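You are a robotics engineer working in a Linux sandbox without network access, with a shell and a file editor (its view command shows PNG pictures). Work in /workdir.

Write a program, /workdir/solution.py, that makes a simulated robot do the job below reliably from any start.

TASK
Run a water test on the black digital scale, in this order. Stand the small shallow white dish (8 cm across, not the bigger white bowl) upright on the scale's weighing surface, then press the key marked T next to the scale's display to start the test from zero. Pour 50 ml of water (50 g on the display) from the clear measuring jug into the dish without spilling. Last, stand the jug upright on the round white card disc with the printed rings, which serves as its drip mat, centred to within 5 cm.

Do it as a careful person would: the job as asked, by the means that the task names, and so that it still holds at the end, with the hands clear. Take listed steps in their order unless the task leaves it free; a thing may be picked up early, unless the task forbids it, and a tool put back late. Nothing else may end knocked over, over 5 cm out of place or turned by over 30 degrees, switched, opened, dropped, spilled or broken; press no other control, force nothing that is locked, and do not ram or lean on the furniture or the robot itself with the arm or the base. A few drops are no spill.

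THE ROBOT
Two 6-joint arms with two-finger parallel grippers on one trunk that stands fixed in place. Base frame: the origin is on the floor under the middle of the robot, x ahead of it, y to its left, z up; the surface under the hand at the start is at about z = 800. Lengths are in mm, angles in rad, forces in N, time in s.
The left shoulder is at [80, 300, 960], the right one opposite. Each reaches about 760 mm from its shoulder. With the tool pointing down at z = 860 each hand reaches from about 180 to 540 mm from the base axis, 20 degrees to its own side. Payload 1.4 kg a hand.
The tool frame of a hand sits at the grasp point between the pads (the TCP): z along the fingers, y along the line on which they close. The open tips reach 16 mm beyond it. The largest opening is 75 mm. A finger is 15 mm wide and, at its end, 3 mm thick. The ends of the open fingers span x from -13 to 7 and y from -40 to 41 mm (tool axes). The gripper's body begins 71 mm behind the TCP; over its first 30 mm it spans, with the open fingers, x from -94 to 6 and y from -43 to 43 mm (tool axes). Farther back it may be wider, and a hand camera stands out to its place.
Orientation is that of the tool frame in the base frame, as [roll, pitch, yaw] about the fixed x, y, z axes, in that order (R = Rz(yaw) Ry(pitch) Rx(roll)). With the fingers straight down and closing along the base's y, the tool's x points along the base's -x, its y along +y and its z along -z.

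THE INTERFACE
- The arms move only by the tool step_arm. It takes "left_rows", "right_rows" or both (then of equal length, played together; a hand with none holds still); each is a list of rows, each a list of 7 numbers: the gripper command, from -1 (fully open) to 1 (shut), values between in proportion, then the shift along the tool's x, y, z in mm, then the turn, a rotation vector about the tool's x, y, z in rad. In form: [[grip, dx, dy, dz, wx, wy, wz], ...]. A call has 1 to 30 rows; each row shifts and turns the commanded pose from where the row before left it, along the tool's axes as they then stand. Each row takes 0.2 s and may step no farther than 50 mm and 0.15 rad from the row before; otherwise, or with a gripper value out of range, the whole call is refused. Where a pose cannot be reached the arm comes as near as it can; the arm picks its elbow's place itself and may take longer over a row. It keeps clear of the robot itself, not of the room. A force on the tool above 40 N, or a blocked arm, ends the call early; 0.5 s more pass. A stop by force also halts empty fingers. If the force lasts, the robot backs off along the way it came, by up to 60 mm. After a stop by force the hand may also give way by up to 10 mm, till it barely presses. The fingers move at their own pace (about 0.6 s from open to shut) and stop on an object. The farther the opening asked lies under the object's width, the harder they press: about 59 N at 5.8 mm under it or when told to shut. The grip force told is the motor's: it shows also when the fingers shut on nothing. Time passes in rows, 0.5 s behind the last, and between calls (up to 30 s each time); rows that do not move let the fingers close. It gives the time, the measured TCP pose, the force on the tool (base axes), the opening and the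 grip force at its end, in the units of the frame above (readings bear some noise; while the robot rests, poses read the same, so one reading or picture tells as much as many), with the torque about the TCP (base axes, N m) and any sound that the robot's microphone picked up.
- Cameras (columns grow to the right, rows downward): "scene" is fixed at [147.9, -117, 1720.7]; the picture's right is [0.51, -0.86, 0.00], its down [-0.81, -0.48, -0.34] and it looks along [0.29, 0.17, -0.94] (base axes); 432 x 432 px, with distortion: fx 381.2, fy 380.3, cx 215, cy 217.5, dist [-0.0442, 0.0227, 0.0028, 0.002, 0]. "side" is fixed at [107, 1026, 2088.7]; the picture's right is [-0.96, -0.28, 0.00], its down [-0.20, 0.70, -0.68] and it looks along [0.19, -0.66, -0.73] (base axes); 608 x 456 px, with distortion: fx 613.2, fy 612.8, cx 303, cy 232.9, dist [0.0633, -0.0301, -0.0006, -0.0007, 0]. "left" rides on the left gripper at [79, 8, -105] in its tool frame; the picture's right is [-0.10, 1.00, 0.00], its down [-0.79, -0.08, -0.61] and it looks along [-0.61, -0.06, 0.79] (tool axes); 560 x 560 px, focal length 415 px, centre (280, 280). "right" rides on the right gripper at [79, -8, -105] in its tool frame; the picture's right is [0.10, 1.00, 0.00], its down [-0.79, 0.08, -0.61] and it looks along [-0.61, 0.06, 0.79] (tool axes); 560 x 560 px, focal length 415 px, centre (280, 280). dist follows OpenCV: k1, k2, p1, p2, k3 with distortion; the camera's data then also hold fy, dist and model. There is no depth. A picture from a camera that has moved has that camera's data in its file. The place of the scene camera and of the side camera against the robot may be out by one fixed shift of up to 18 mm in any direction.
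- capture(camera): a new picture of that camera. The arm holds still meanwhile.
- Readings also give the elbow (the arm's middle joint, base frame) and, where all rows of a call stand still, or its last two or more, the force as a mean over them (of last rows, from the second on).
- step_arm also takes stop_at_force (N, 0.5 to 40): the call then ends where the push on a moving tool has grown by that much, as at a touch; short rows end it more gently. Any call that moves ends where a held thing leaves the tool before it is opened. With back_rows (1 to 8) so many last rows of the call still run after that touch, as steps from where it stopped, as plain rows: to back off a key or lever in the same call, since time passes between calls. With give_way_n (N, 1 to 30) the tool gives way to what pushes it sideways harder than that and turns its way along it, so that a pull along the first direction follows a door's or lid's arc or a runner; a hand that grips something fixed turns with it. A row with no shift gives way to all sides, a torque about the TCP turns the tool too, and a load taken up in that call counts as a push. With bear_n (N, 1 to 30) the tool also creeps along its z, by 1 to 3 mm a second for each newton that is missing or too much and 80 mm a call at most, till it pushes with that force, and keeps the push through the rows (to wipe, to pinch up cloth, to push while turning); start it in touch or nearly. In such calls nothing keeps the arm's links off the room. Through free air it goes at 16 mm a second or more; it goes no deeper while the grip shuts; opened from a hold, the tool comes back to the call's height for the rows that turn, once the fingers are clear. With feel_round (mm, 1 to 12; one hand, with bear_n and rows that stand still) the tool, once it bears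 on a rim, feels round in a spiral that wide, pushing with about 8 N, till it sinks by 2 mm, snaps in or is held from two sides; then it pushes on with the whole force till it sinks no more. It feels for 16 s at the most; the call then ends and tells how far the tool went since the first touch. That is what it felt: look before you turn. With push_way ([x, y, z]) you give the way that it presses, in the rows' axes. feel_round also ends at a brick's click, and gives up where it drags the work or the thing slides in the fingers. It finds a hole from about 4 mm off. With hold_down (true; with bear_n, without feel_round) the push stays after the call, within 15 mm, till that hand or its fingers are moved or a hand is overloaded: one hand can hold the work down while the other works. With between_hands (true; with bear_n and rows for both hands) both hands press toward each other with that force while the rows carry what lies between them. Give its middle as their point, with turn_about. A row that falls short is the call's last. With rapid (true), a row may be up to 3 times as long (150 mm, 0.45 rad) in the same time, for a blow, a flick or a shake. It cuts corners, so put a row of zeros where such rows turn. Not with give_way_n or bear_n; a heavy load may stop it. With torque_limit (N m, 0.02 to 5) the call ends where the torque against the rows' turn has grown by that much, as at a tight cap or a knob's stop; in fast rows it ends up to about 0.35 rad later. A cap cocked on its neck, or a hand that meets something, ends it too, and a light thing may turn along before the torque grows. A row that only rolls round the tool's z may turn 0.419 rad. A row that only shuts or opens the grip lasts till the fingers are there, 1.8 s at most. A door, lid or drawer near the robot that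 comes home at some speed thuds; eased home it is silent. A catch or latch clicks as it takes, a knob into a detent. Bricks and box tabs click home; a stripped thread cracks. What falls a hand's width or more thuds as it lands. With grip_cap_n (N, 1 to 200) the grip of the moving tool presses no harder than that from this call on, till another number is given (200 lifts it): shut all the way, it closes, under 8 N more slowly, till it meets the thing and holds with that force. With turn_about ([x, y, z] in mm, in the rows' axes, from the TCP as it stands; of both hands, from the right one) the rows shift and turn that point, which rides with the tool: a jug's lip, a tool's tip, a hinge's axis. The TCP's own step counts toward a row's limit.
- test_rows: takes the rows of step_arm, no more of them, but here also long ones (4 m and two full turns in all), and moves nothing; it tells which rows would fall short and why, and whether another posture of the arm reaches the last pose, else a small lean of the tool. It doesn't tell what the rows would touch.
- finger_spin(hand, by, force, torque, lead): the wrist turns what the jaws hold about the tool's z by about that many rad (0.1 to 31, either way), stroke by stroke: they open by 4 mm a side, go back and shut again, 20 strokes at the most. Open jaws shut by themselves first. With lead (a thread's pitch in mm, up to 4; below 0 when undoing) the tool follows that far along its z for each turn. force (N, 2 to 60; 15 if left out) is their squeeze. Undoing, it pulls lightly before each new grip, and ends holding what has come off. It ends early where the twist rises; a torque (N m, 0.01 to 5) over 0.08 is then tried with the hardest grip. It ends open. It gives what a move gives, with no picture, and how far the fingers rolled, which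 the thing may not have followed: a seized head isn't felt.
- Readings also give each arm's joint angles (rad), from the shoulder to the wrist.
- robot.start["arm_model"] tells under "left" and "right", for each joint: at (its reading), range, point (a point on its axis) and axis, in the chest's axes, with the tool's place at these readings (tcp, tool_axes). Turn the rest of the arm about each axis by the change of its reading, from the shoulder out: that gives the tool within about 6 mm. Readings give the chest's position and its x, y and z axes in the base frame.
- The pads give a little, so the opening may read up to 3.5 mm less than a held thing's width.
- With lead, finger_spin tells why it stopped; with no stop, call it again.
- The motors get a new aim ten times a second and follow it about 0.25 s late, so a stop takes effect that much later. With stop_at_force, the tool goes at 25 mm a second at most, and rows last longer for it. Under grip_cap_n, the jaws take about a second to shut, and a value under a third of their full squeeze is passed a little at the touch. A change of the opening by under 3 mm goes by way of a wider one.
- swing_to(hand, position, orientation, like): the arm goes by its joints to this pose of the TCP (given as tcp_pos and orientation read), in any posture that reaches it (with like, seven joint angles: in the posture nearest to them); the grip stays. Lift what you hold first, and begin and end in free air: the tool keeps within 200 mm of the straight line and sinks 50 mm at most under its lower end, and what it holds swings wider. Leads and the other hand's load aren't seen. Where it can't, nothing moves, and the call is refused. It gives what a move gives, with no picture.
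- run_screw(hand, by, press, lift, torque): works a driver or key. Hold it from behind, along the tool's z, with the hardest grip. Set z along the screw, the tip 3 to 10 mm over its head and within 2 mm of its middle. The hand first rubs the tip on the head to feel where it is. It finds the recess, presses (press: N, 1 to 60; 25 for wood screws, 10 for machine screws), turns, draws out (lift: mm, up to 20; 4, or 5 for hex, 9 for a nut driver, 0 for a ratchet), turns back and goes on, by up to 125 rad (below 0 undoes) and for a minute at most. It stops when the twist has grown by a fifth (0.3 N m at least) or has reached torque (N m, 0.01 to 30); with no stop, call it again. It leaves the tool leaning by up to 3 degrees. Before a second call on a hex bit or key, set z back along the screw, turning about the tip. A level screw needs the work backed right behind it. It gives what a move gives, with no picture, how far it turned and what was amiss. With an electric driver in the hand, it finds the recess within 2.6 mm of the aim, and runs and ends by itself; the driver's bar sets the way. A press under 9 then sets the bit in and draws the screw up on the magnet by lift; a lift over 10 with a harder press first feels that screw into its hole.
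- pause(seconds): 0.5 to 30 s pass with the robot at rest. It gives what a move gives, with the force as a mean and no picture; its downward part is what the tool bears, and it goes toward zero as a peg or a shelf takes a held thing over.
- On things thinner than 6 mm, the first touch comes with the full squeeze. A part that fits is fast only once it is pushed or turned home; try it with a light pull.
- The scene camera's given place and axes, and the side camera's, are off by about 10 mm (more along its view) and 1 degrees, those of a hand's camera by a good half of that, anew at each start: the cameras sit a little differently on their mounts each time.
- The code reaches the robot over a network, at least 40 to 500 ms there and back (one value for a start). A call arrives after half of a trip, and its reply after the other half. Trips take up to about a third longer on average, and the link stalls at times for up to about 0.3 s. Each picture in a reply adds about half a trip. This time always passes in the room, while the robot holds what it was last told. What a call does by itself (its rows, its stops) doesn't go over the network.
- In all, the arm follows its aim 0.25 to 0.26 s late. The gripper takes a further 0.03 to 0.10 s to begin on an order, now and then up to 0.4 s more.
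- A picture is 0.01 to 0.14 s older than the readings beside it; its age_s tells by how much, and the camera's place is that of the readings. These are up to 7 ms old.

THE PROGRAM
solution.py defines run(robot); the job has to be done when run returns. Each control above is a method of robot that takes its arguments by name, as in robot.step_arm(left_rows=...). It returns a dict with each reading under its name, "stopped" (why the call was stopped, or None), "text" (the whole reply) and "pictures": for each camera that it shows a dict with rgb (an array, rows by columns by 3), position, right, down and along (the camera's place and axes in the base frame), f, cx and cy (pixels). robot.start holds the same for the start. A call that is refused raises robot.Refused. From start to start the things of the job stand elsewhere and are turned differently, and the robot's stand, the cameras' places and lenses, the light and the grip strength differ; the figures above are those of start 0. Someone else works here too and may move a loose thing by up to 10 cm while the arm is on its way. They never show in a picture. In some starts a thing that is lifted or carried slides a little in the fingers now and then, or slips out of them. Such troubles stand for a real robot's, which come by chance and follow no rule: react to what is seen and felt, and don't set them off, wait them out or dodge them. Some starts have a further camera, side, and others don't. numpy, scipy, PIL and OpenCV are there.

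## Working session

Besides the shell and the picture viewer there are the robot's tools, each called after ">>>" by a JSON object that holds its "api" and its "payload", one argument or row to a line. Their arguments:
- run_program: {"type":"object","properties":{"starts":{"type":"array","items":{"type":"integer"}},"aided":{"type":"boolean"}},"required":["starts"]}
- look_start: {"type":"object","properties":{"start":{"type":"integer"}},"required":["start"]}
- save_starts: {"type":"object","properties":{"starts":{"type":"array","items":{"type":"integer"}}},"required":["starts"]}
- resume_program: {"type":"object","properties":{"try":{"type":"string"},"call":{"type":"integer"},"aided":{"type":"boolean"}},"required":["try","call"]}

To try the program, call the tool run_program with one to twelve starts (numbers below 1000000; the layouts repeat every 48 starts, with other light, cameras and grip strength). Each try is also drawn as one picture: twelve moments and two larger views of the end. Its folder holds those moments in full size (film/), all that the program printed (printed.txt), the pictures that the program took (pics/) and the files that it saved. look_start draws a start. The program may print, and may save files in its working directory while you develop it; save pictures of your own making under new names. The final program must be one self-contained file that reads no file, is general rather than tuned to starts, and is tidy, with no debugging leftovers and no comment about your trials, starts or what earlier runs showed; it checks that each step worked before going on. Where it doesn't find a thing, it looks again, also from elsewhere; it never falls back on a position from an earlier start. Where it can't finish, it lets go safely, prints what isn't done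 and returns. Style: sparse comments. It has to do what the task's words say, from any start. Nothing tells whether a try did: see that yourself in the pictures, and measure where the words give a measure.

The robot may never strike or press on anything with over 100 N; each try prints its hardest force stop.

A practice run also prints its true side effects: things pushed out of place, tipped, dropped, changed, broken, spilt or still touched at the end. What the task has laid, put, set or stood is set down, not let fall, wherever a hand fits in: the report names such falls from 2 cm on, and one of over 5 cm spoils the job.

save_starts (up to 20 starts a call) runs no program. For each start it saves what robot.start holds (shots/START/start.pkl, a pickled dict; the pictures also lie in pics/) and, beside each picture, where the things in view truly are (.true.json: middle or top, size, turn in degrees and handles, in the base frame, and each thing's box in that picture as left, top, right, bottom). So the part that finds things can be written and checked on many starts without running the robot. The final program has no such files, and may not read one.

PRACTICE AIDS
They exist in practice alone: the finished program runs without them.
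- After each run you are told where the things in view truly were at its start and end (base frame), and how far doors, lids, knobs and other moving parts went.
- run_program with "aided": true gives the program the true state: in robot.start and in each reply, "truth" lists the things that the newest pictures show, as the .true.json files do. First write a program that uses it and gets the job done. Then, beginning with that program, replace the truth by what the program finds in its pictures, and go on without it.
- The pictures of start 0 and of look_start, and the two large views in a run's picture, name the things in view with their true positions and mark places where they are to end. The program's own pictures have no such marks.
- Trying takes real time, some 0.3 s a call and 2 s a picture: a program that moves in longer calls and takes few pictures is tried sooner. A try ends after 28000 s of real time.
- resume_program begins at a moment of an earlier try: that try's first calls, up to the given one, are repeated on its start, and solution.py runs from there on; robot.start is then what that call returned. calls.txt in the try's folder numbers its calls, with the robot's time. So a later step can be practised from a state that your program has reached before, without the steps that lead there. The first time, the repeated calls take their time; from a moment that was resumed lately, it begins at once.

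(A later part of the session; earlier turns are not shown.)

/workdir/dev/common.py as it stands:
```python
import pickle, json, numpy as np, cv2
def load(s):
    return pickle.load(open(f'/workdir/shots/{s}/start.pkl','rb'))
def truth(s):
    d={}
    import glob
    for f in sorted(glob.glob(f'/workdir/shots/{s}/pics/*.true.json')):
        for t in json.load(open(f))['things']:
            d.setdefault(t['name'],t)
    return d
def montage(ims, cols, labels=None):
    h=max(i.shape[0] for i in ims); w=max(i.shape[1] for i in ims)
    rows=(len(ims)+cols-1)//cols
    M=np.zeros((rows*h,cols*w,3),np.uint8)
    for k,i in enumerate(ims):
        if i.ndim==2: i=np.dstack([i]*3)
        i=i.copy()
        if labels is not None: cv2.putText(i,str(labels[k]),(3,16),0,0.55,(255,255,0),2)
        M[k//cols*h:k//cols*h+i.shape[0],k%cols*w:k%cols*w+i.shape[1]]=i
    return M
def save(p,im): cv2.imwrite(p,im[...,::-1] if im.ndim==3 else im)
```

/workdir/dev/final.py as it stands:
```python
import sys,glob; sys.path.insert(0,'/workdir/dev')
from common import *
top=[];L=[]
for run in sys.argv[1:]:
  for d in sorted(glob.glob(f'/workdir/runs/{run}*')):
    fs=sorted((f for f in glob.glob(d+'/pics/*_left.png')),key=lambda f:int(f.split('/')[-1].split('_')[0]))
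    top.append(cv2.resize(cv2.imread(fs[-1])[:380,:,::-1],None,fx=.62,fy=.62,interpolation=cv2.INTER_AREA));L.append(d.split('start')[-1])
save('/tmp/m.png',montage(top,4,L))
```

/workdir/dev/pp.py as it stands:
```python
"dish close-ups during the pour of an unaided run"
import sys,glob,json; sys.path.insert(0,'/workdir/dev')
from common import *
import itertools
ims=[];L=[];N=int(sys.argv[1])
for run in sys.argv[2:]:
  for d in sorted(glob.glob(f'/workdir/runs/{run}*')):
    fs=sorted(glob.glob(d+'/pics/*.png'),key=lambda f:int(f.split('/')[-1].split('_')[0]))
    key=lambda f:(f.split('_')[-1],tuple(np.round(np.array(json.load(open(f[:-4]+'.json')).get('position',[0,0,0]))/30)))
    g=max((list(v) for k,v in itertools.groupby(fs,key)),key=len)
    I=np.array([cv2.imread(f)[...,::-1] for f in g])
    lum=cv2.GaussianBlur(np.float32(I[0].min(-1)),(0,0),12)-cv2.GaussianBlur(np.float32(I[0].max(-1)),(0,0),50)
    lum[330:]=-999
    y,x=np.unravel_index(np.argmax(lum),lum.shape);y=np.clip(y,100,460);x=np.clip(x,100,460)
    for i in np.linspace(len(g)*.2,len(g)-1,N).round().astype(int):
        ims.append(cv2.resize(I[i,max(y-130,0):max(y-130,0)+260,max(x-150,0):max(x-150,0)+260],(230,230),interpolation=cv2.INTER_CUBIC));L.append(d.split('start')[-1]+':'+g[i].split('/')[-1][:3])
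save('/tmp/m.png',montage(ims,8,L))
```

```bash
cd /workdir && python3 dev/final.py 077 078 && cd dev && python3 seqs.py 077 078
```

```text
8042 |0 |6 8 10 10 12 13 |18 20 21 22 24 25 |34 35 37 39 41 43 |47 47 47 |47 |47 |47 |47 |48 |49 |50 50 50 dt 0.2 T 16.6
8091 |0 |4 7 8 8 10 11 12 12 |19 20 21 22 23 23 24 25 |31 33 34 35 35 36 37 38 39 40 41 41 42 43 43 44 45 45 46 |49 49 49 dt 0.1 T 7.4
8140 |0 |2 4 6 |16 20 23 |36 41 |53 53 53 dt 0.7 T 9.0
8189 |0 |9 12 15 17 |25 27 29 31 33 35 37 39 40 41 43 44 45 46 47 |51 51 51 dt 0.3 T 7.9
8238 |0 |3 4 6 6 7 9 10 10 |16 18 18 19 20 21 22 23 |29 30 32 33 34 35 38 39 40 41 42 43 |48 48 48 dt 0.1 T 6.4
8287 |0 |6 9 10 13 14 |22 23 25 27 29 30 32 32 34 35 35 36 37 37 38 39 40 41 41 42 43 43 43 44 44 44 44 45 45 45 45 46 46 46 46 47 47 47 47 48 48 48 48 48 49 49 49 49 50 |51 51 51 dt 0.3 T 15.7
8337 |0 |3 5 6 8 |16 18 20 23 |32 33 35 37 38 39 41 42 43 44 45 46 47 |51 51 51 dt 0.3 T 9.0
8386 |0 |10 13 16 |26 29 32 34 37 39 41 43 44 46 47 |50 50 50 dt 0.6 T 9.6
```

View /tmp/m.png

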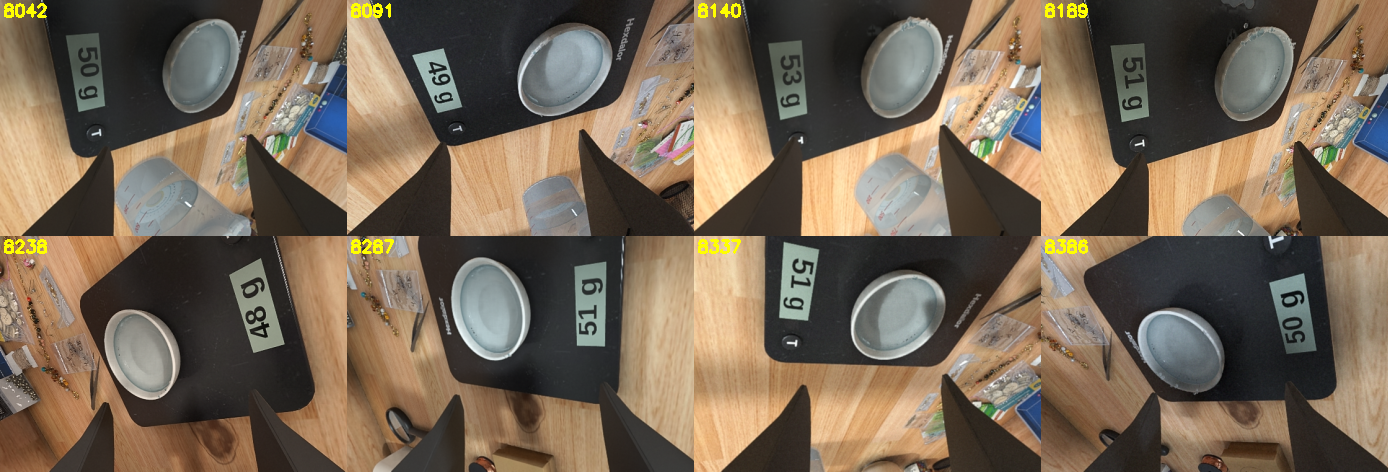

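```bash
cd /workdir && python3 dev/pp.py 16 077_start8189 077_start8140
```

```text
(no output)
```

View /tmp/m.png

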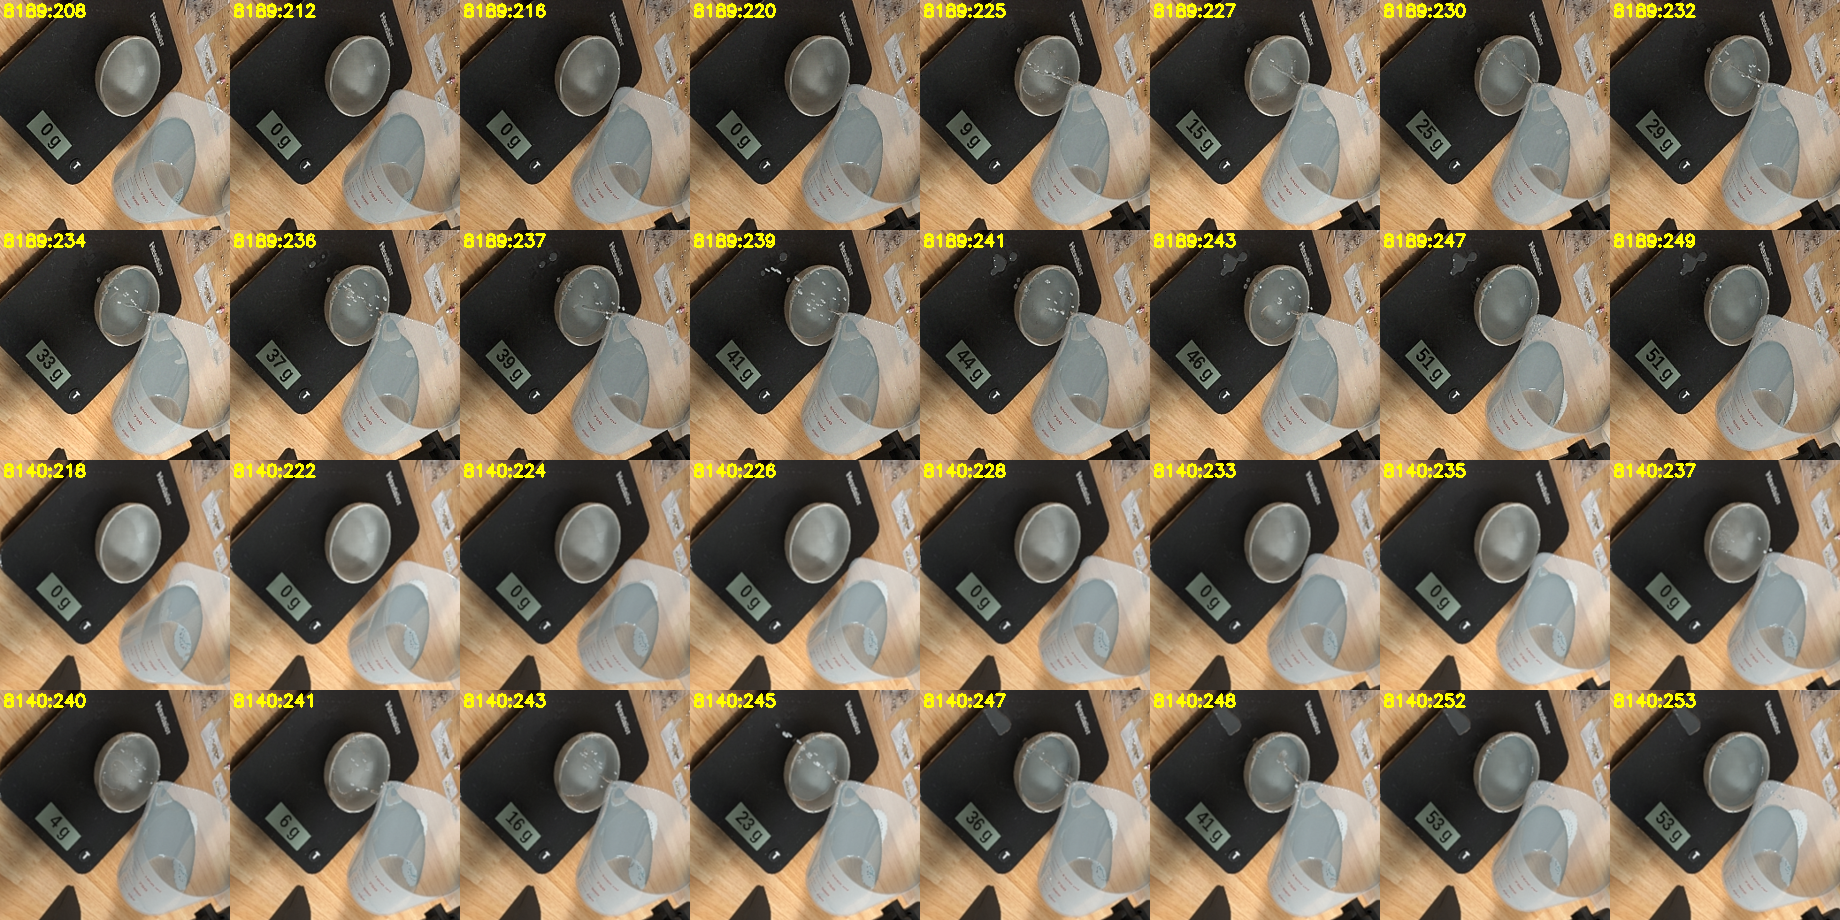

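```bash
cd /workdir && diff dev/good_070.py dev/good_076.py | head -150; cat > dev/last.py <<'E'
"last pour frame of runs"
import sys,glob,json; sys.path.insert(0,'/workdir/dev')
from common import *
import itertools
ims=[];L=[]
for run in sys.argv[1:]:
  for d in sorted(glob.glob(f'/workdir/runs/{run}*')):
    fs=sorted(glob.glob(d+'/pics/*.png'),key=lambda f:int(f.split('/')[-1].split('_')[0]))
    key=lambda f:(f.split('_')[-1],tuple(np.round(np.array(json.load(open(f[:-4]+'.json')).get('position',[0,0,0]))/30)))
    g=max((list(v) for k,v in itertools.groupby(fs,key)),key=len)
    I=cv2.imread(g[-1])[...,::-1]
    im=(255*(I[:330,60:470]/255.)**0.65).astype(np.uint8)
    ims.append(cv2.resize(im,(307,247),interpolation=cv2.INTER_AREA));L.append(d.split('start')[-1])
save('/tmp/m.png',montage(ims,6,L))
E
ls runs | sed -n '/^06[2-9]/p;/^07/p' | tr '\n' ' '
```

```text
1207a1208,1217
> def likely_head(guess, readings, period):
>     """Corrects a guess of the head by the flow, the more so the longer the readings span."""
>     if len(readings) < 2:
>         return guess
>     times = period * np.arange(len(readings))
>     rate, spread = max(np.polyfit(times, readings, 1)[0], 0), len(times) * np.var(times)
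>     measured = 10 * rate ** (2 / 3) - (readings[-1] - readings[0]) / 2
>     return guess + (measured - guess) * spread / (spread + 0.1)
> 
> 
1249c1259
<         across, short = grid(np.arange(30, 61, 2.5), range(0, 25, 4))
---
>         across, short = grid(np.arange(30, 61, 2.5), range(0, 21, 4))
1251c1261
<         tools = np.stack([self.pouring_pose(centre, azimuth, 16 - short, tilt) @ grip for tilt in TILTS[2:]])
---
>         tools = np.stack([self.pouring_pose(centre, azimuth, 14 - short, tilt) @ grip for tilt in TILTS[2:]])
1255c1265
<         return (centre, azimuth[choice], 16 - short[choice]), rating[choice]
---
>         return (centre, azimuth[choice], 14 - short[choice]), rating[choice]
1477c1487
<         head, readings = 22 * pace, [self.grams]
---
>         drained, readings = self.grams + 22 * pace, [self.grams]  # what this tilt would pour in the end
1479a1490
>             head = likely_head(drained - self.grams, readings, period)
1483,1485c1494,1496
<             wanted = min(missing + 16, 40)
<             if draining_time(wanted, missing) < lag + 1 + 2 * period:
<                 wanted = missing + 8
---
>             wanted = min(missing + 24, 50)
>             while wanted > missing + 8 and draining_time(wanted + 12, missing) < lag + 1 + max(period, 0.5):
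>                 wanted -= 1
1489,1494c1500,1502
<                 head, readings = wanted, []
<             last, self.grams = self.grams, self.weigh(self.grams - 2, self.grams + 40)
<             head, readings = head - (self.grams - last), readings[2 - 2 * needed:] + [self.grams]
<             if len(readings) >= needed:
<                 rate = max(np.polyfit(period * np.arange(len(readings)), readings, 1)[0], 0)
<                 head = 10 * rate ** (2 / 3) - (readings[-1] - readings[0]) / 2
---
>                 drained, readings = self.grams + wanted, []
>             self.grams = self.weigh(self.grams - 2, self.grams + 40)
>             readings = readings[2 - 2 * needed:] + [self.grams]
062_start4121 062_start4122 062_start4123 062_start4125 063_start509 064_start509 065_start902 066_start902 067_start902 068_start902 069_start5005 069_start5024 069_start5031 069_start5065 070_start5103 070_start5142 070_start5187 070_start5236 071_start5281 071_start5330 071_start5399 071_start5446 072_start6240 072_start6293 072_start6343 072_start6392 073_start6441 073_start6490 073_start6539 073_start6588 074_start902 075_start7214 075_start7264 075_start7313 075_start7362 076_start7411 076_start7460 076_start7509 076_start7560 077_start8042 077_start8091 077_start8140 077_start8189 078_start8238 078_start8287 078_start8337 078_start8386 
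```

```bash
cd /workdir && python3 dev/last.py 062 069 070 071 072 073 && cp /tmp/m.png /tmp/m1.png && python3 dev/last.py 075 076 077 078 && cp /tmp/m.png /tmp/m2.png
```

```text
(no output)
```

View /tmp/m1.png

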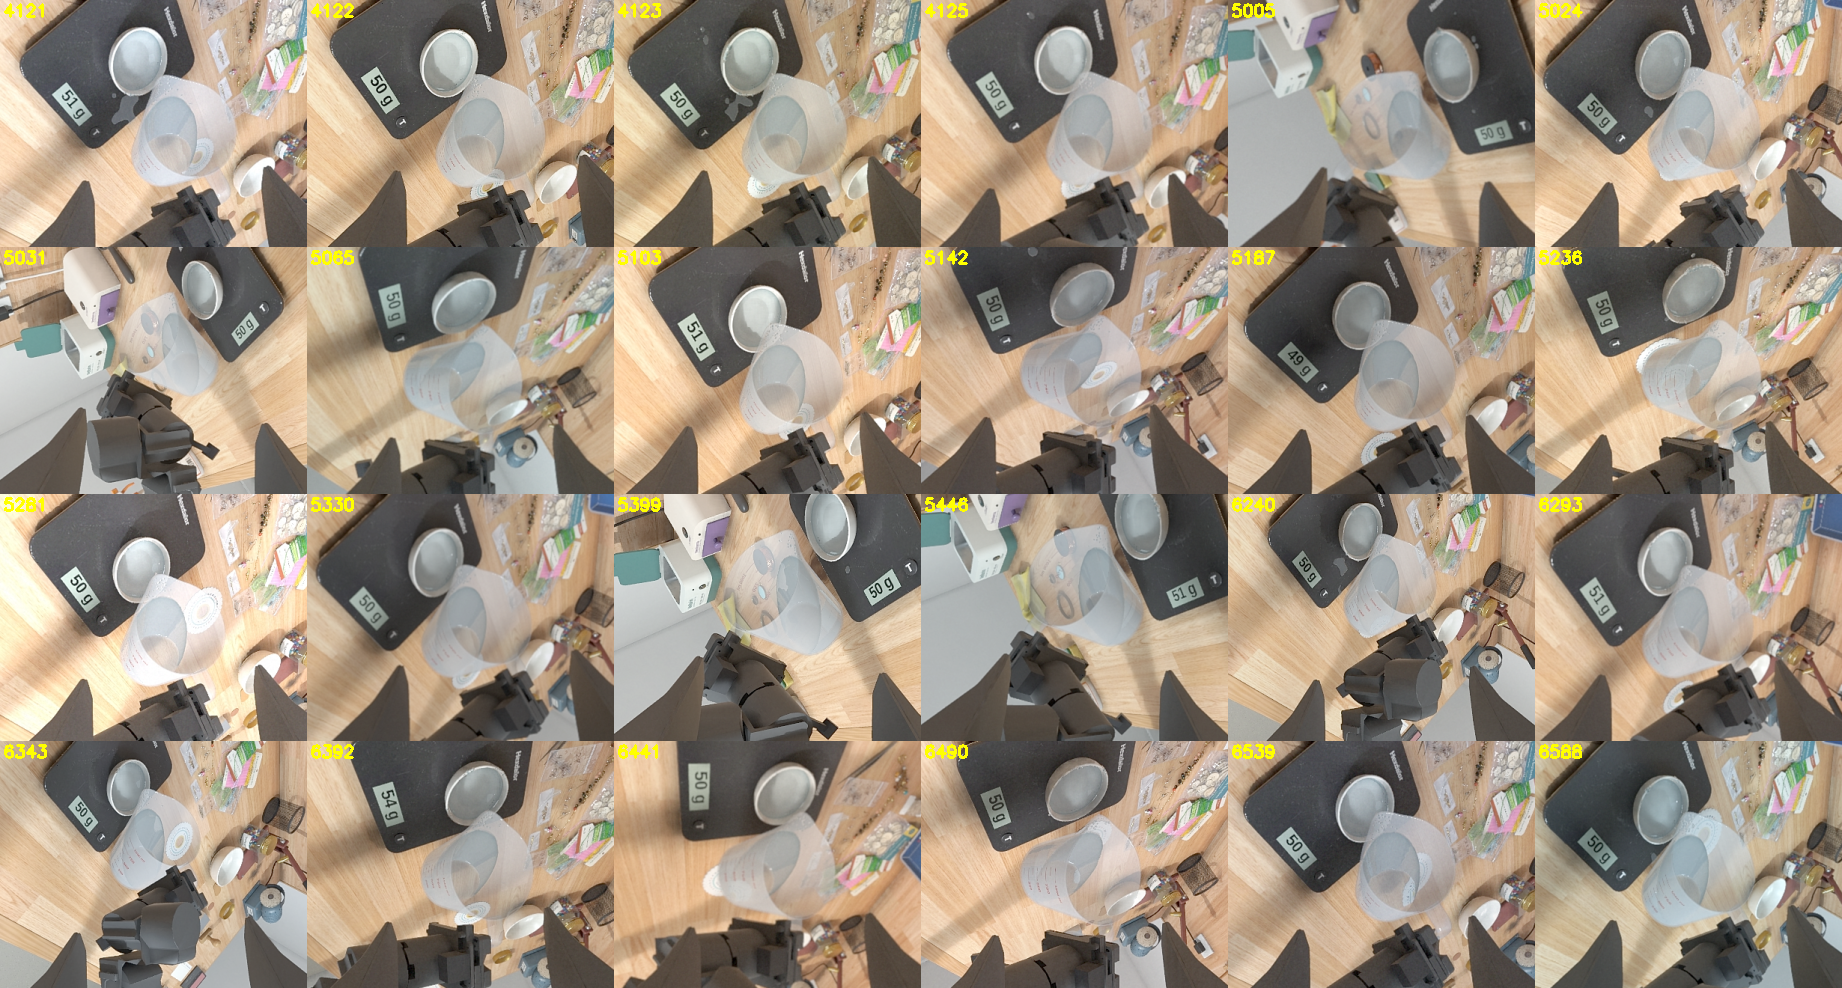

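View /tmp/m2.png

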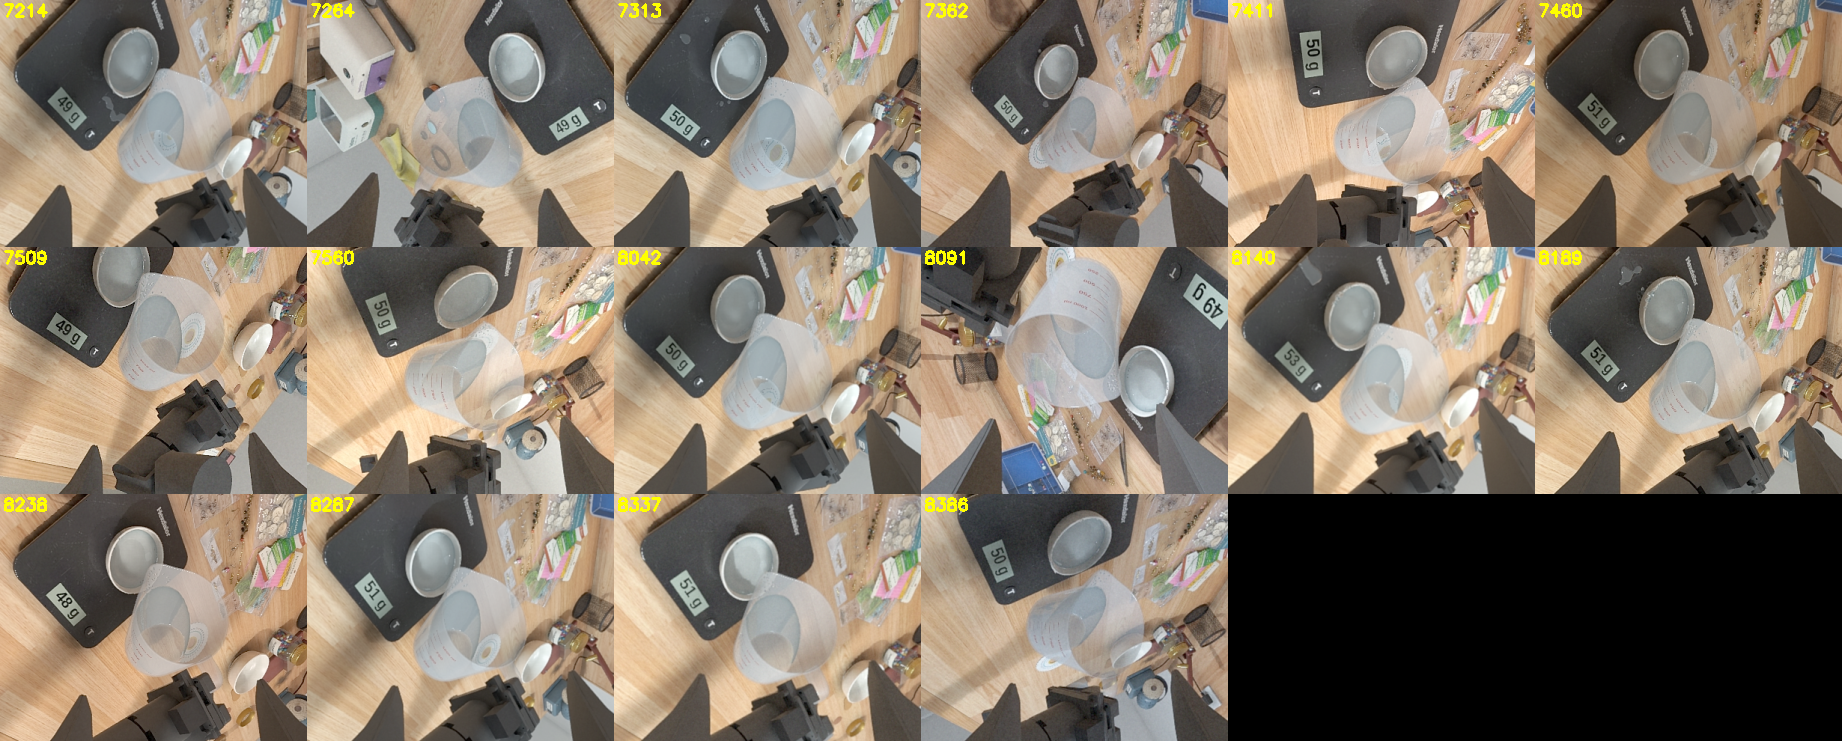

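```bash
cd /workdir && cat dev/common.py dev/pourpics.py dev/seqs.py; grep -n "def measure_grip" -A32 dev/sol.py; grep -n "^class Jug" -A75 dev/sol.py
```

```text
import pickle, json, numpy as np, cv2
def load(s):
    return pickle.load(open(f'/workdir/shots/{s}/start.pkl','rb'))
def truth(s):
    d={}
    import glob
    for f in sorted(glob.glob(f'/workdir/shots/{s}/pics/*.true.json')):
        for t in json.load(open(f))['things']:
            d.setdefault(t['name'],t)
    return d
def montage(ims, cols, labels=None):
    h=max(i.shape[0] for i in ims); w=max(i.shape[1] for i in ims)
    rows=(len(ims)+cols-1)//cols
    M=np.zeros((rows*h,cols*w,3),np.uint8)
    for k,i in enumerate(ims):
        if i.ndim==2: i=np.dstack([i]*3)
        i=i.copy()
        if labels is not None: cv2.putText(i,str(labels[k]),(3,16),0,0.55,(255,255,0),2)
        M[k//cols*h:k//cols*h+i.shape[0],k%cols*w:k%cols*w+i.shape[1]]=i
    return M
def save(p,im): cv2.imwrite(p,im[...,::-1] if im.ndim==3 else im)
import sys,glob; sys.path.insert(0,'/workdir/dev')
from common import *
d=glob.glob(f'/workdir/runs/{sys.argv[1]}')[0]
fs=sorted(glob.glob(d+'/pics/*.png'),key=lambda f:int(f.split('/')[-1].split('_')[0]))
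if len(sys.argv)==2:
    print(' '.join(f.split('/')[-1][:5] for f in fs))
else:
    x0,y0,x1,y1=map(int,sys.argv[2].split(','))
    ns=sys.argv[3].split(',')
    fs=[f for f in fs if f.split('/')[-1][:3] in ns]
    ims=[cv2.resize(cv2.imread(f)[y0:y1,x0:x1,::-1],None,fx=280/(x1-x0),fy=280/(x1-x0),interpolation=cv2.INTER_CUBIC) for f in fs]
    save('/tmp/m.png',montage(ims,6,[f.split('/')[-1][:5] for f in fs]))
"(time, grams, after a step) during the pours of unaided runs"
import sys,glob,json,itertools,pickle; sys.path.insert(0,'/workdir/dev')
from common import *
import sol
from sol import *
out={}
class V:
    def __init__(s,f):
        j=json.load(open(f[:-4]+'.json'));j['rgb']=cv2.imread(f)[...,::-1].copy();s.j=j
for d in sorted(sum((glob.glob(f'/workdir/runs/{r}*') for r in sys.argv[1:]),[])):
    fs=sorted(glob.glob(d+'/pics/*.png'),key=lambda f:int(f.split('/')[-1].split('_')[0]))
    calls=[l.split() for l in open(d+'/calls.txt')]
    caps=[(float(c[1]),calls[i-1][3][0]=='s') for i,c in enumerate(calls) if c[3].startswith('capture')]
    T=dict(zip(fs[len(fs)-len(caps):],caps))
    key=lambda f:(f.split('_')[-1],tuple(np.round(np.array(json.load(open(f[:-4]+'.json')).get('position',[0,0,0]))/30)))
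    g=max((list(v) for k,v in itertools.groupby(fs,key)),key=len)
    n=int(d.split('start')[-1]);c=truth(n%48)['kitchen scale pan']['top'];sc=Scale()
    v=View(V(g[3]).j)
    pose,score=sc.search([v],(c[0]-18,c[1]),(40,40),lambda t,x,y,yaw:shift(x,y,TABLE)@turn(Z,yaw))
    seq=[]
    for f in g:
        v=View(V(f).j);pose=sc.refine([v],pose,sc.slides,[(.7,.3)])[0];seq.append((T[f][0],sc.read(v,pose),T[f][1]))
    out[n]=seq;k=next((i for i,s in enumerate(seq) if s[1]),1)-1
    print(n,' '.join(f"{'|' if s else ''}{g}" for t,g,s in seq[k:]),'dt',round(np.median(np.diff([s[0] for s in seq[k:]])),2),'T',round(seq[-4][0]-seq[k][0],1),flush=True)
pickle.dump(out,open('/tmp/seqs.pkl','wb'))
1127:    def measure_grip(self, arm, view):
1128-        """Finds how the held thing truly hangs in the hand."""
1129-        thing = arm.held
1130-        pose, score = thing.fit([view], arm.pose @ inv(arm.grip), origin(arm.grip), np.array(thing.play))
1131-        if score > thing.least - 0.1:
1132-            arm.grip = inv(pose) @ arm.pose
1133-
1134-    def waypoint(self, thing, pose):
1135-        """How a thing hangs on its way to or from a pose: a pouring jug upright and drawn back."""
1136-        if thing is not self.jug or tilt_of(pose) < 27:
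1137-            return pose
1138-        back, aside = grid(range(20, 81, 15), range(-45, 46, 15))
1139-        options = shift(*origin(pose)[:2], thing.bottom(pose)) @ turn(Z, facing(pose)) @ shift(back, aside, -6)
1140-        room = self.bench.distance(origin(options) * [1, 1, 0] + [0, 0, TABLE], [thing, self.disc]) - thing.foot
1141-        return options[np.argmax(np.minimum(room, thing.berth) - np.hypot(back, aside) / 6)]
1142-
1143-    def lowest_way(self, arm, ends):
1144-        """The raised ends and the bow of a low way for the held thing: clear, and over bare wood if it can be."""
1145-        thing, ways = arm.held, []
1146-        skip = [thing, self.disc]
1147-        for height, bow in grid(TABLE + np.array([20, 32, 44, 60, 80, 110, 175]), range(-120, 121, 30)).T:
1148-            stops = [shift(z=max(height - thing.bottom(end), 0)) @ end for end in ends]
1149-            poses = bowed(*stops, bow, 15)
1150-            hull, tools = apply(poses, thing.hull()), poses @ arm.grip
1151-            clearance = min(self.bench.distance(hull, skip).min(), self.clearance(arm, tools, [thing]).min())
1152-            below = apply(poses, circle(thing.foot, 0)) * [1, 1, 0] + [0, 0, TABLE]
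1153-            uneven = (self.bench.distance(below, skip) < 8) | (below[..., X] < self.bench.front + 25)
1154-            lack, rise = max(thing.berth - clearance, 0), height - TABLE
1155-            cost = (lack ** 2 / 4 + lack + 100 * max(1 - arm.room(tools).min(), 0)
1156-                    + 4 * uneven.any(1).sum() + rise ** 2 / 70 + abs(bow) / 7)
1157-            ways.append((cost, *stops, bow))
1158-        return min(ways, key=lambda way: way[0])[1:]
1159-
802:class Jug(Thing):
803-    """The handle is on the +x side and the spout on the -x side."""
804-
805-    name, height, radius, foot, least, mix = "jug", 145.5, 59.5, 50.5, 0.38, (-0.9, 0.0, 1.0)
806-    weight, weight_at, opening, squeeze, berth = 6.0, (0, 0, 40), 36.0, 200.0, 20.0
807-    play = (3, 3, 5, 3, 2.5, 1.5)
808-    HANDLE = 95.0
809-    LIP = np.array([-72.0, 0, 145])
810-    BELLY = np.vstack(np.linspace(circle(foot, 0)[14:23], circle(radius, height)[14:23], 25))  # under the spout
811-
812-    def edges(self, eye, detailed):
813-        angles = np.arange(0, 361, 6 if detailed else 15)
814-        spout = detailed * 12.5 * np.exp(-((angles - 180) / 17.0) ** 2)
815-        rim = polyline(circle(self.radius + spout, self.height, angles), lambda p: p * [-0.002, -0.002, -0.03])
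816-        foot = polyline(circle(self.foot, 3.5, np.linspace(-70, 70, 13 if detailed else 7)),
817-                        lambda p: p * [-0.02, -0.02, 0])
818-        parts = [np.broadcast_to(rim, (len(eye), *rim.shape)),
819-                 apply(turn(Z, heading(eye)), foot.reshape(-1, 3)).reshape(len(eye), -1, 3, 3),
820-                 flanks((0, 0, 5), (0, 0, 140), (self.foot, self.radius), eye, 16 if detailed else 8)]
821-        if detailed:
822-            parts += [flanks((self.HANDLE, 0, 40), (self.HANDLE, 0, 122), (6.5, 6.5), eye, 10, 1.62),
823-                      flanks((62, 0, 134), (86, 0, 133), (6.5, 6.5), eye, 5, 1.62)]
824-        return np.concatenate(parts, 1)
825-
826-    def outline(self, local):
827-        along = local[..., 0] - np.clip(local[..., 0], -self.radius, self.HANDLE - 5)
828-        return np.minimum(super().outline(local), np.hypot(along, local[..., 1]) - 12)
829-
830-    def hull(self):
831-        return np.vstack([super().hull(), self.LIP, (self.HANDLE + 7, 0, 35), (self.HANDLE + 7, 0, 138)])
832-
833-    def slides(self, size):
834-        x, y, yaw = grid(*[(0, -size, size)] * 3)
835-        return shift(x, y) @ turn(Z, 0.8 * yaw)
836-
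837-    def orient(self, views, pose):
838-        poses = pose @ self.slides(2.5)[::3]
839-        pose = poses[np.argmax(self.score(views, poses, 2.5, False))]
840-        poses = pose @ turn(Z, np.arange(0, 360, 2.5))
841-        return poses[np.argmax(self.score(views, poses, 2.5))]
842-
843-
844-# ---------------------------------------------------------------- bench
845-
846-class Bench:
847-    """Where there is bare wood, and how far a point is from whatever stands about."""
848-
849-    STEP = 4.0
850-    WHOLE = (550, 0), (320, 520)  # middle and reach of a search
851-    AREA = sheet(shift(550, 0, TABLE), 400, 640, STEP)
852-
853-    def __init__(self, things):
854-        self.things = self.obstacles = things
855-        self.bare = np.zeros(self.AREA.shape[:2], bool)
856-        self.front = self.clutter = None
857-
858-    def map(self, views):
859-        for view in views:
860-            self.bare |= bare_wood(view, self.AREA)
861-        middle = np.abs(self.AREA[0, :, Y]) < 350
862-        self.front = self.AREA[self.bare[:, middle].mean(1) > 0.6, 0, X].min()
863-        for thing in self.things:
864-            self.bare |= thing.outline(apply(inv(thing.pose), self.AREA)) < 20 + 0.25 * thing.height
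865-        taken = np.uint8(~self.bare & (self.AREA[..., X] > self.front + 20))
866-        taken = cv2.morphologyEx(taken, cv2.MORPH_OPEN, np.ones((3, 3), np.uint8))
867-        inside, outside = (cv2.distanceTransform(mask, cv2.DIST_L2, 5) for mask in (taken, 1 - taken))
868-        self.clutter = (outside - inside) * self.STEP
869-        self.obstacles = self.things
870-        for box in (Box() for _ in range(4)):
871-            box.pose, score = box.search(views, *self.WHOLE, self.vacant)
872-            if score < box.least:
873-                break
874-            self.obstacles += (box,)
875-
876-    def vacant(self, thing, x, y, yaw):
877-        """Those of the places where a thing that the map does not show could stand."""
```

```bash
cd /workdir && cat dev/expw.py; cat dev/stub.py | head -60; ls runs/077_start8140; tail -45 runs/077_start8140/calls.txt | cut -c1-200
```

```text
import sol,numpy as np,time
from sol import *
import wrap as W
def make(snap,mode,dz=0,beyond=9,t0=52.5,t1=56.5,rate=.15):
    def run(robot):
        j=W.restore(robot,snap);arm=j.pourer;j.poor_eyes=[]
        _,spot,az=j.plan_pour(arm,origin(j.dish.pose))
        spot=origin(j.dish.pose)+apply(turn(Z,az),(beyond,0,dz))
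        def tip(*t): arm.follow([pouring_pose(spot,az,x)@arm.grip for x in t])
        arm.line(pouring_pose(spot+[0,0,-dz],az,42)@arm.grip,pouring_pose(spot,az,49)@arm.grip,pace=4);arm.settle(1,3);j.weigh()
        W.log('lip',apply(arm.pose@inv(arm.grip),Jug.LIP),'dish',origin(j.dish.pose),az)
        tip(*np.linspace(49,t0,10));t=t0
        while t<t1:
            if mode=='rows':
                ts=t+np.arange(1,26)*rate*.2;tip(*ts);t=ts[-1];j.weigh()
            else:
                c=arm.reply['clock'];t+=.5;tip(t)
                while W.s.clock<c+.5/rate-.3: j.weigh()
        tip(t-3,t-6);arm.hold(5);j.weigh()
        tip(*range(46,30,-3));j.weigh()
        W.end()
    return run
def onpan(snap,off,tilts):
    def run(robot):
        j=W.restore(robot,snap);arm=j.pourer;j.poor_eyes=[]
        _,spot,az=j.plan_pour(arm,origin(j.dish.pose))
        spot=origin(j.dish.pose)+off
        def tip(*t): arm.follow([pouring_pose(spot,az,x)@arm.grip for x in t])
        arm.line(pouring_pose(spot,az,42)@arm.grip,pouring_pose(spot,az,49)@arm.grip,pace=4);arm.settle(1,3);j.weigh()
        for t in tilts:
            tip(*np.linspace(49,t,5),t,t,t,t,t,t,t-2,49,49,49,49);g=j.weigh()
            if g>=3: break
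        tip(*range(46,30,-3));j.weigh()
        W.end()
    return run
def sideview(j,spot,az,dist=260,up=80):
    w=j.watcher;target=spot+[0,0,55]-apply(turn(Z,az),(25,0,0))
    want=target+apply(turn(Z,az+90*SIDE[w.hand]),(dist,0,up))
    a,down,roll,row=grid(range(-60,61,5),range(20,90,5),range(-30,31,10),(.2,.3))
    poses=pointing(heading(target-want)+a,down,roll)
    rays=np.column_stack([0*row,-row,1+0*row])*dist
    poses[:,:3,3]=target-apply(poses@w.mount,rays[:,None])[:,0]
    ok=(w.room(poses)>2)&(j.clearance(w,poses)>0)
    d=norm(origin(poses@w.mount)-want,axis=1)+1e4*~ok
    return poses[np.argmin(d)],d.min()
def film(snap,dz=0,beyond=9,t0=52.6,steps=6,per=14,dt=.45):
    def run(robot):
        j=W.restore(robot,snap);arm=j.pourer;j.poor_eyes=[]
        _,spot,az=j.plan_pour(arm,origin(j.dish.pose))
        spot=origin(j.dish.pose)+apply(turn(Z,az),(beyond,0,dz))
        def tip(*t): arm.follow([pouring_pose(spot,az,x)@arm.grip for x in t])
        p,d=sideview(j,origin(j.dish.pose),az);W.log('side',d);j.travel(j.watcher,p)
        arm.line(pouring_pose(spot+[0,0,-dz],az,42)@arm.grip,pouring_pose(spot,az,49)@arm.grip,pace=4);arm.settle(1,3)
        W.log('lip',apply(arm.pose@inv(arm.grip),Jug.LIP),'dish',origin(j.dish.pose),az)
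        tip(*np.linspace(49,t0,10));t=t0
        for k in range(steps):
            for _ in range(per): j.watcher.look(0);time.sleep(.15)
            t+=dt;tip(t)
        tip(t-3,t-6);arm.hold(5);j.watcher.look(0)
        W.end()
    return run
def play(snap,calls,dz=0,beyond=9):
    def run(robot):
        j=W.restore(robot,snap);arm=j.pourer;j.poor_eyes=[]
        _,spot,az=j.plan_pour(arm,origin(j.dish.pose))
        spot=origin(j.dish.pose)+apply(turn(Z,az),(beyond,0,dz))
        def tip(*t): arm.follow([pouring_pose(spot,az,x)@arm.grip for x in t])
        arm.line(pouring_pose(spot+[0,0,-dz],az,42)@arm.grip,pouring_pose(spot,az,47)@arm.grip,pace=4);arm.settle(1,3);j.weigh()
        W.log('lip',apply(arm.pose@inv(arm.grip),Jug.LIP),'dish',origin(j.dish.pose),az)
        for c in calls:
            tip(*c)
            try: j.weigh()
            except Failure: pass
        arm.hold(5);j.weigh()
        tip(*range(46,30,-3));j.weigh()
        W.end()
    return run
def film2(snap,plan,dz=0,beyond=9):
    def run(robot):
        j=W.restore(robot,snap);arm=j.pourer;j.poor_eyes=[]
        _,spot,az=j.plan_pour(arm,origin(j.dish.pose))
        spot=origin(j.dish.pose)+apply(turn(Z,az),(beyond,0,dz))
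        def tip(*t): arm.follow([pouring_pose(spot,az,x)@arm.grip for x in t])
        p,d=sideview(j,origin(j.dish.pose),az);W.log('side',d);j.travel(j.watcher,p)
        arm.line(pouring_pose(spot+[0,0,-dz],az,42)@arm.grip,pouring_pose(spot,az,49)@arm.grip,pace=4);arm.settle(1,3)
        W.log('lip',apply(arm.pose@inv(arm.grip),Jug.LIP),'dish',origin(j.dish.pose),az)
        for tilts,per,dt in plan:
            tip(*tilts)
            for _ in range(per): j.watcher.look(0);time.sleep(dt)
        arm.hold(5);j.watcher.look(0)
        W.end()
    return run
def film3(snap,plan,dz=0):
    def run(robot):
        j=W.restore(robot,snap);arm=j.pourer;j.poor_eyes=[]
        way=j.plan_pour(arm,origin(j.dish.pose))[0]
        def tip(*t): arm.follow([shift(z=dz)@j.pouring_pose(*way,x)@arm.grip for x in t])
        p,d=sideview(j,origin(j.dish.pose),way[1]);W.log('side',d);j.travel(j.watcher,p)
        arm.line(*[shift(z=dz)@j.pouring_pose(*way,x)@arm.grip for x in (42,49)],pace=4);arm.settle(1,3)
        W.log('lip',apply(arm.pose@inv(arm.grip),Jug.LIP),'dish',origin(j.dish.pose),way)
        for tilts,per,dt in plan:
            tip(*tilts)
            for _ in range(per): j.watcher.look(0);time.sleep(dt)
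        arm.hold(5);j.watcher.look(0)
        W.end()
    return run
import sys; sys.path.insert(0,'/workdir/dev')
from wrap import run
calls.txt
film
film.png
pics
printed.txt
solution.py
195 401.0 s step_arm
196 401.5 s capture
197 402.9 s step_arm
198 403.3 s capture
199 404.8 s step_arm
200 405.2 s capture
201 406.6 s step_arm
202 407.0 s capture
203 408.4 s step_arm
204 408.8 s capture
205 410.3 s step_arm
206 410.8 s capture
207 411.4 s capture
208 412.0 s capture
209 413.4 s step_arm
210 413.9 s capture
211 414.5 s capture
212 415.2 s capture
213 416.6 s step_arm
214 417.2 s capture
215 417.8 s capture
216 420.1 s step_arm
217 422.7 s step_arm
218 423.1 s capture
219 423.8 s capture
220 424.4 s capture
221 426.6 s step_arm
222 430.6 s step_arm
223 437.4 s step_arm
224 439.6 s step_arm
225 443.1 s step_arm
226 446.4 s step_arm
227 447.8 s step_arm
228 448.2 s capture
229 451.4 s step_arm
230 452.8 s step_arm
231 453.2 s capture
232 459.6 s step_arm
233 464.9 s step_arm
234 466.4 s step_arm
235 466.8 s capture
236 467.6 s capture
237 468.2 s capture
238 468.9 s capture
239 474.4 s step_arm
```

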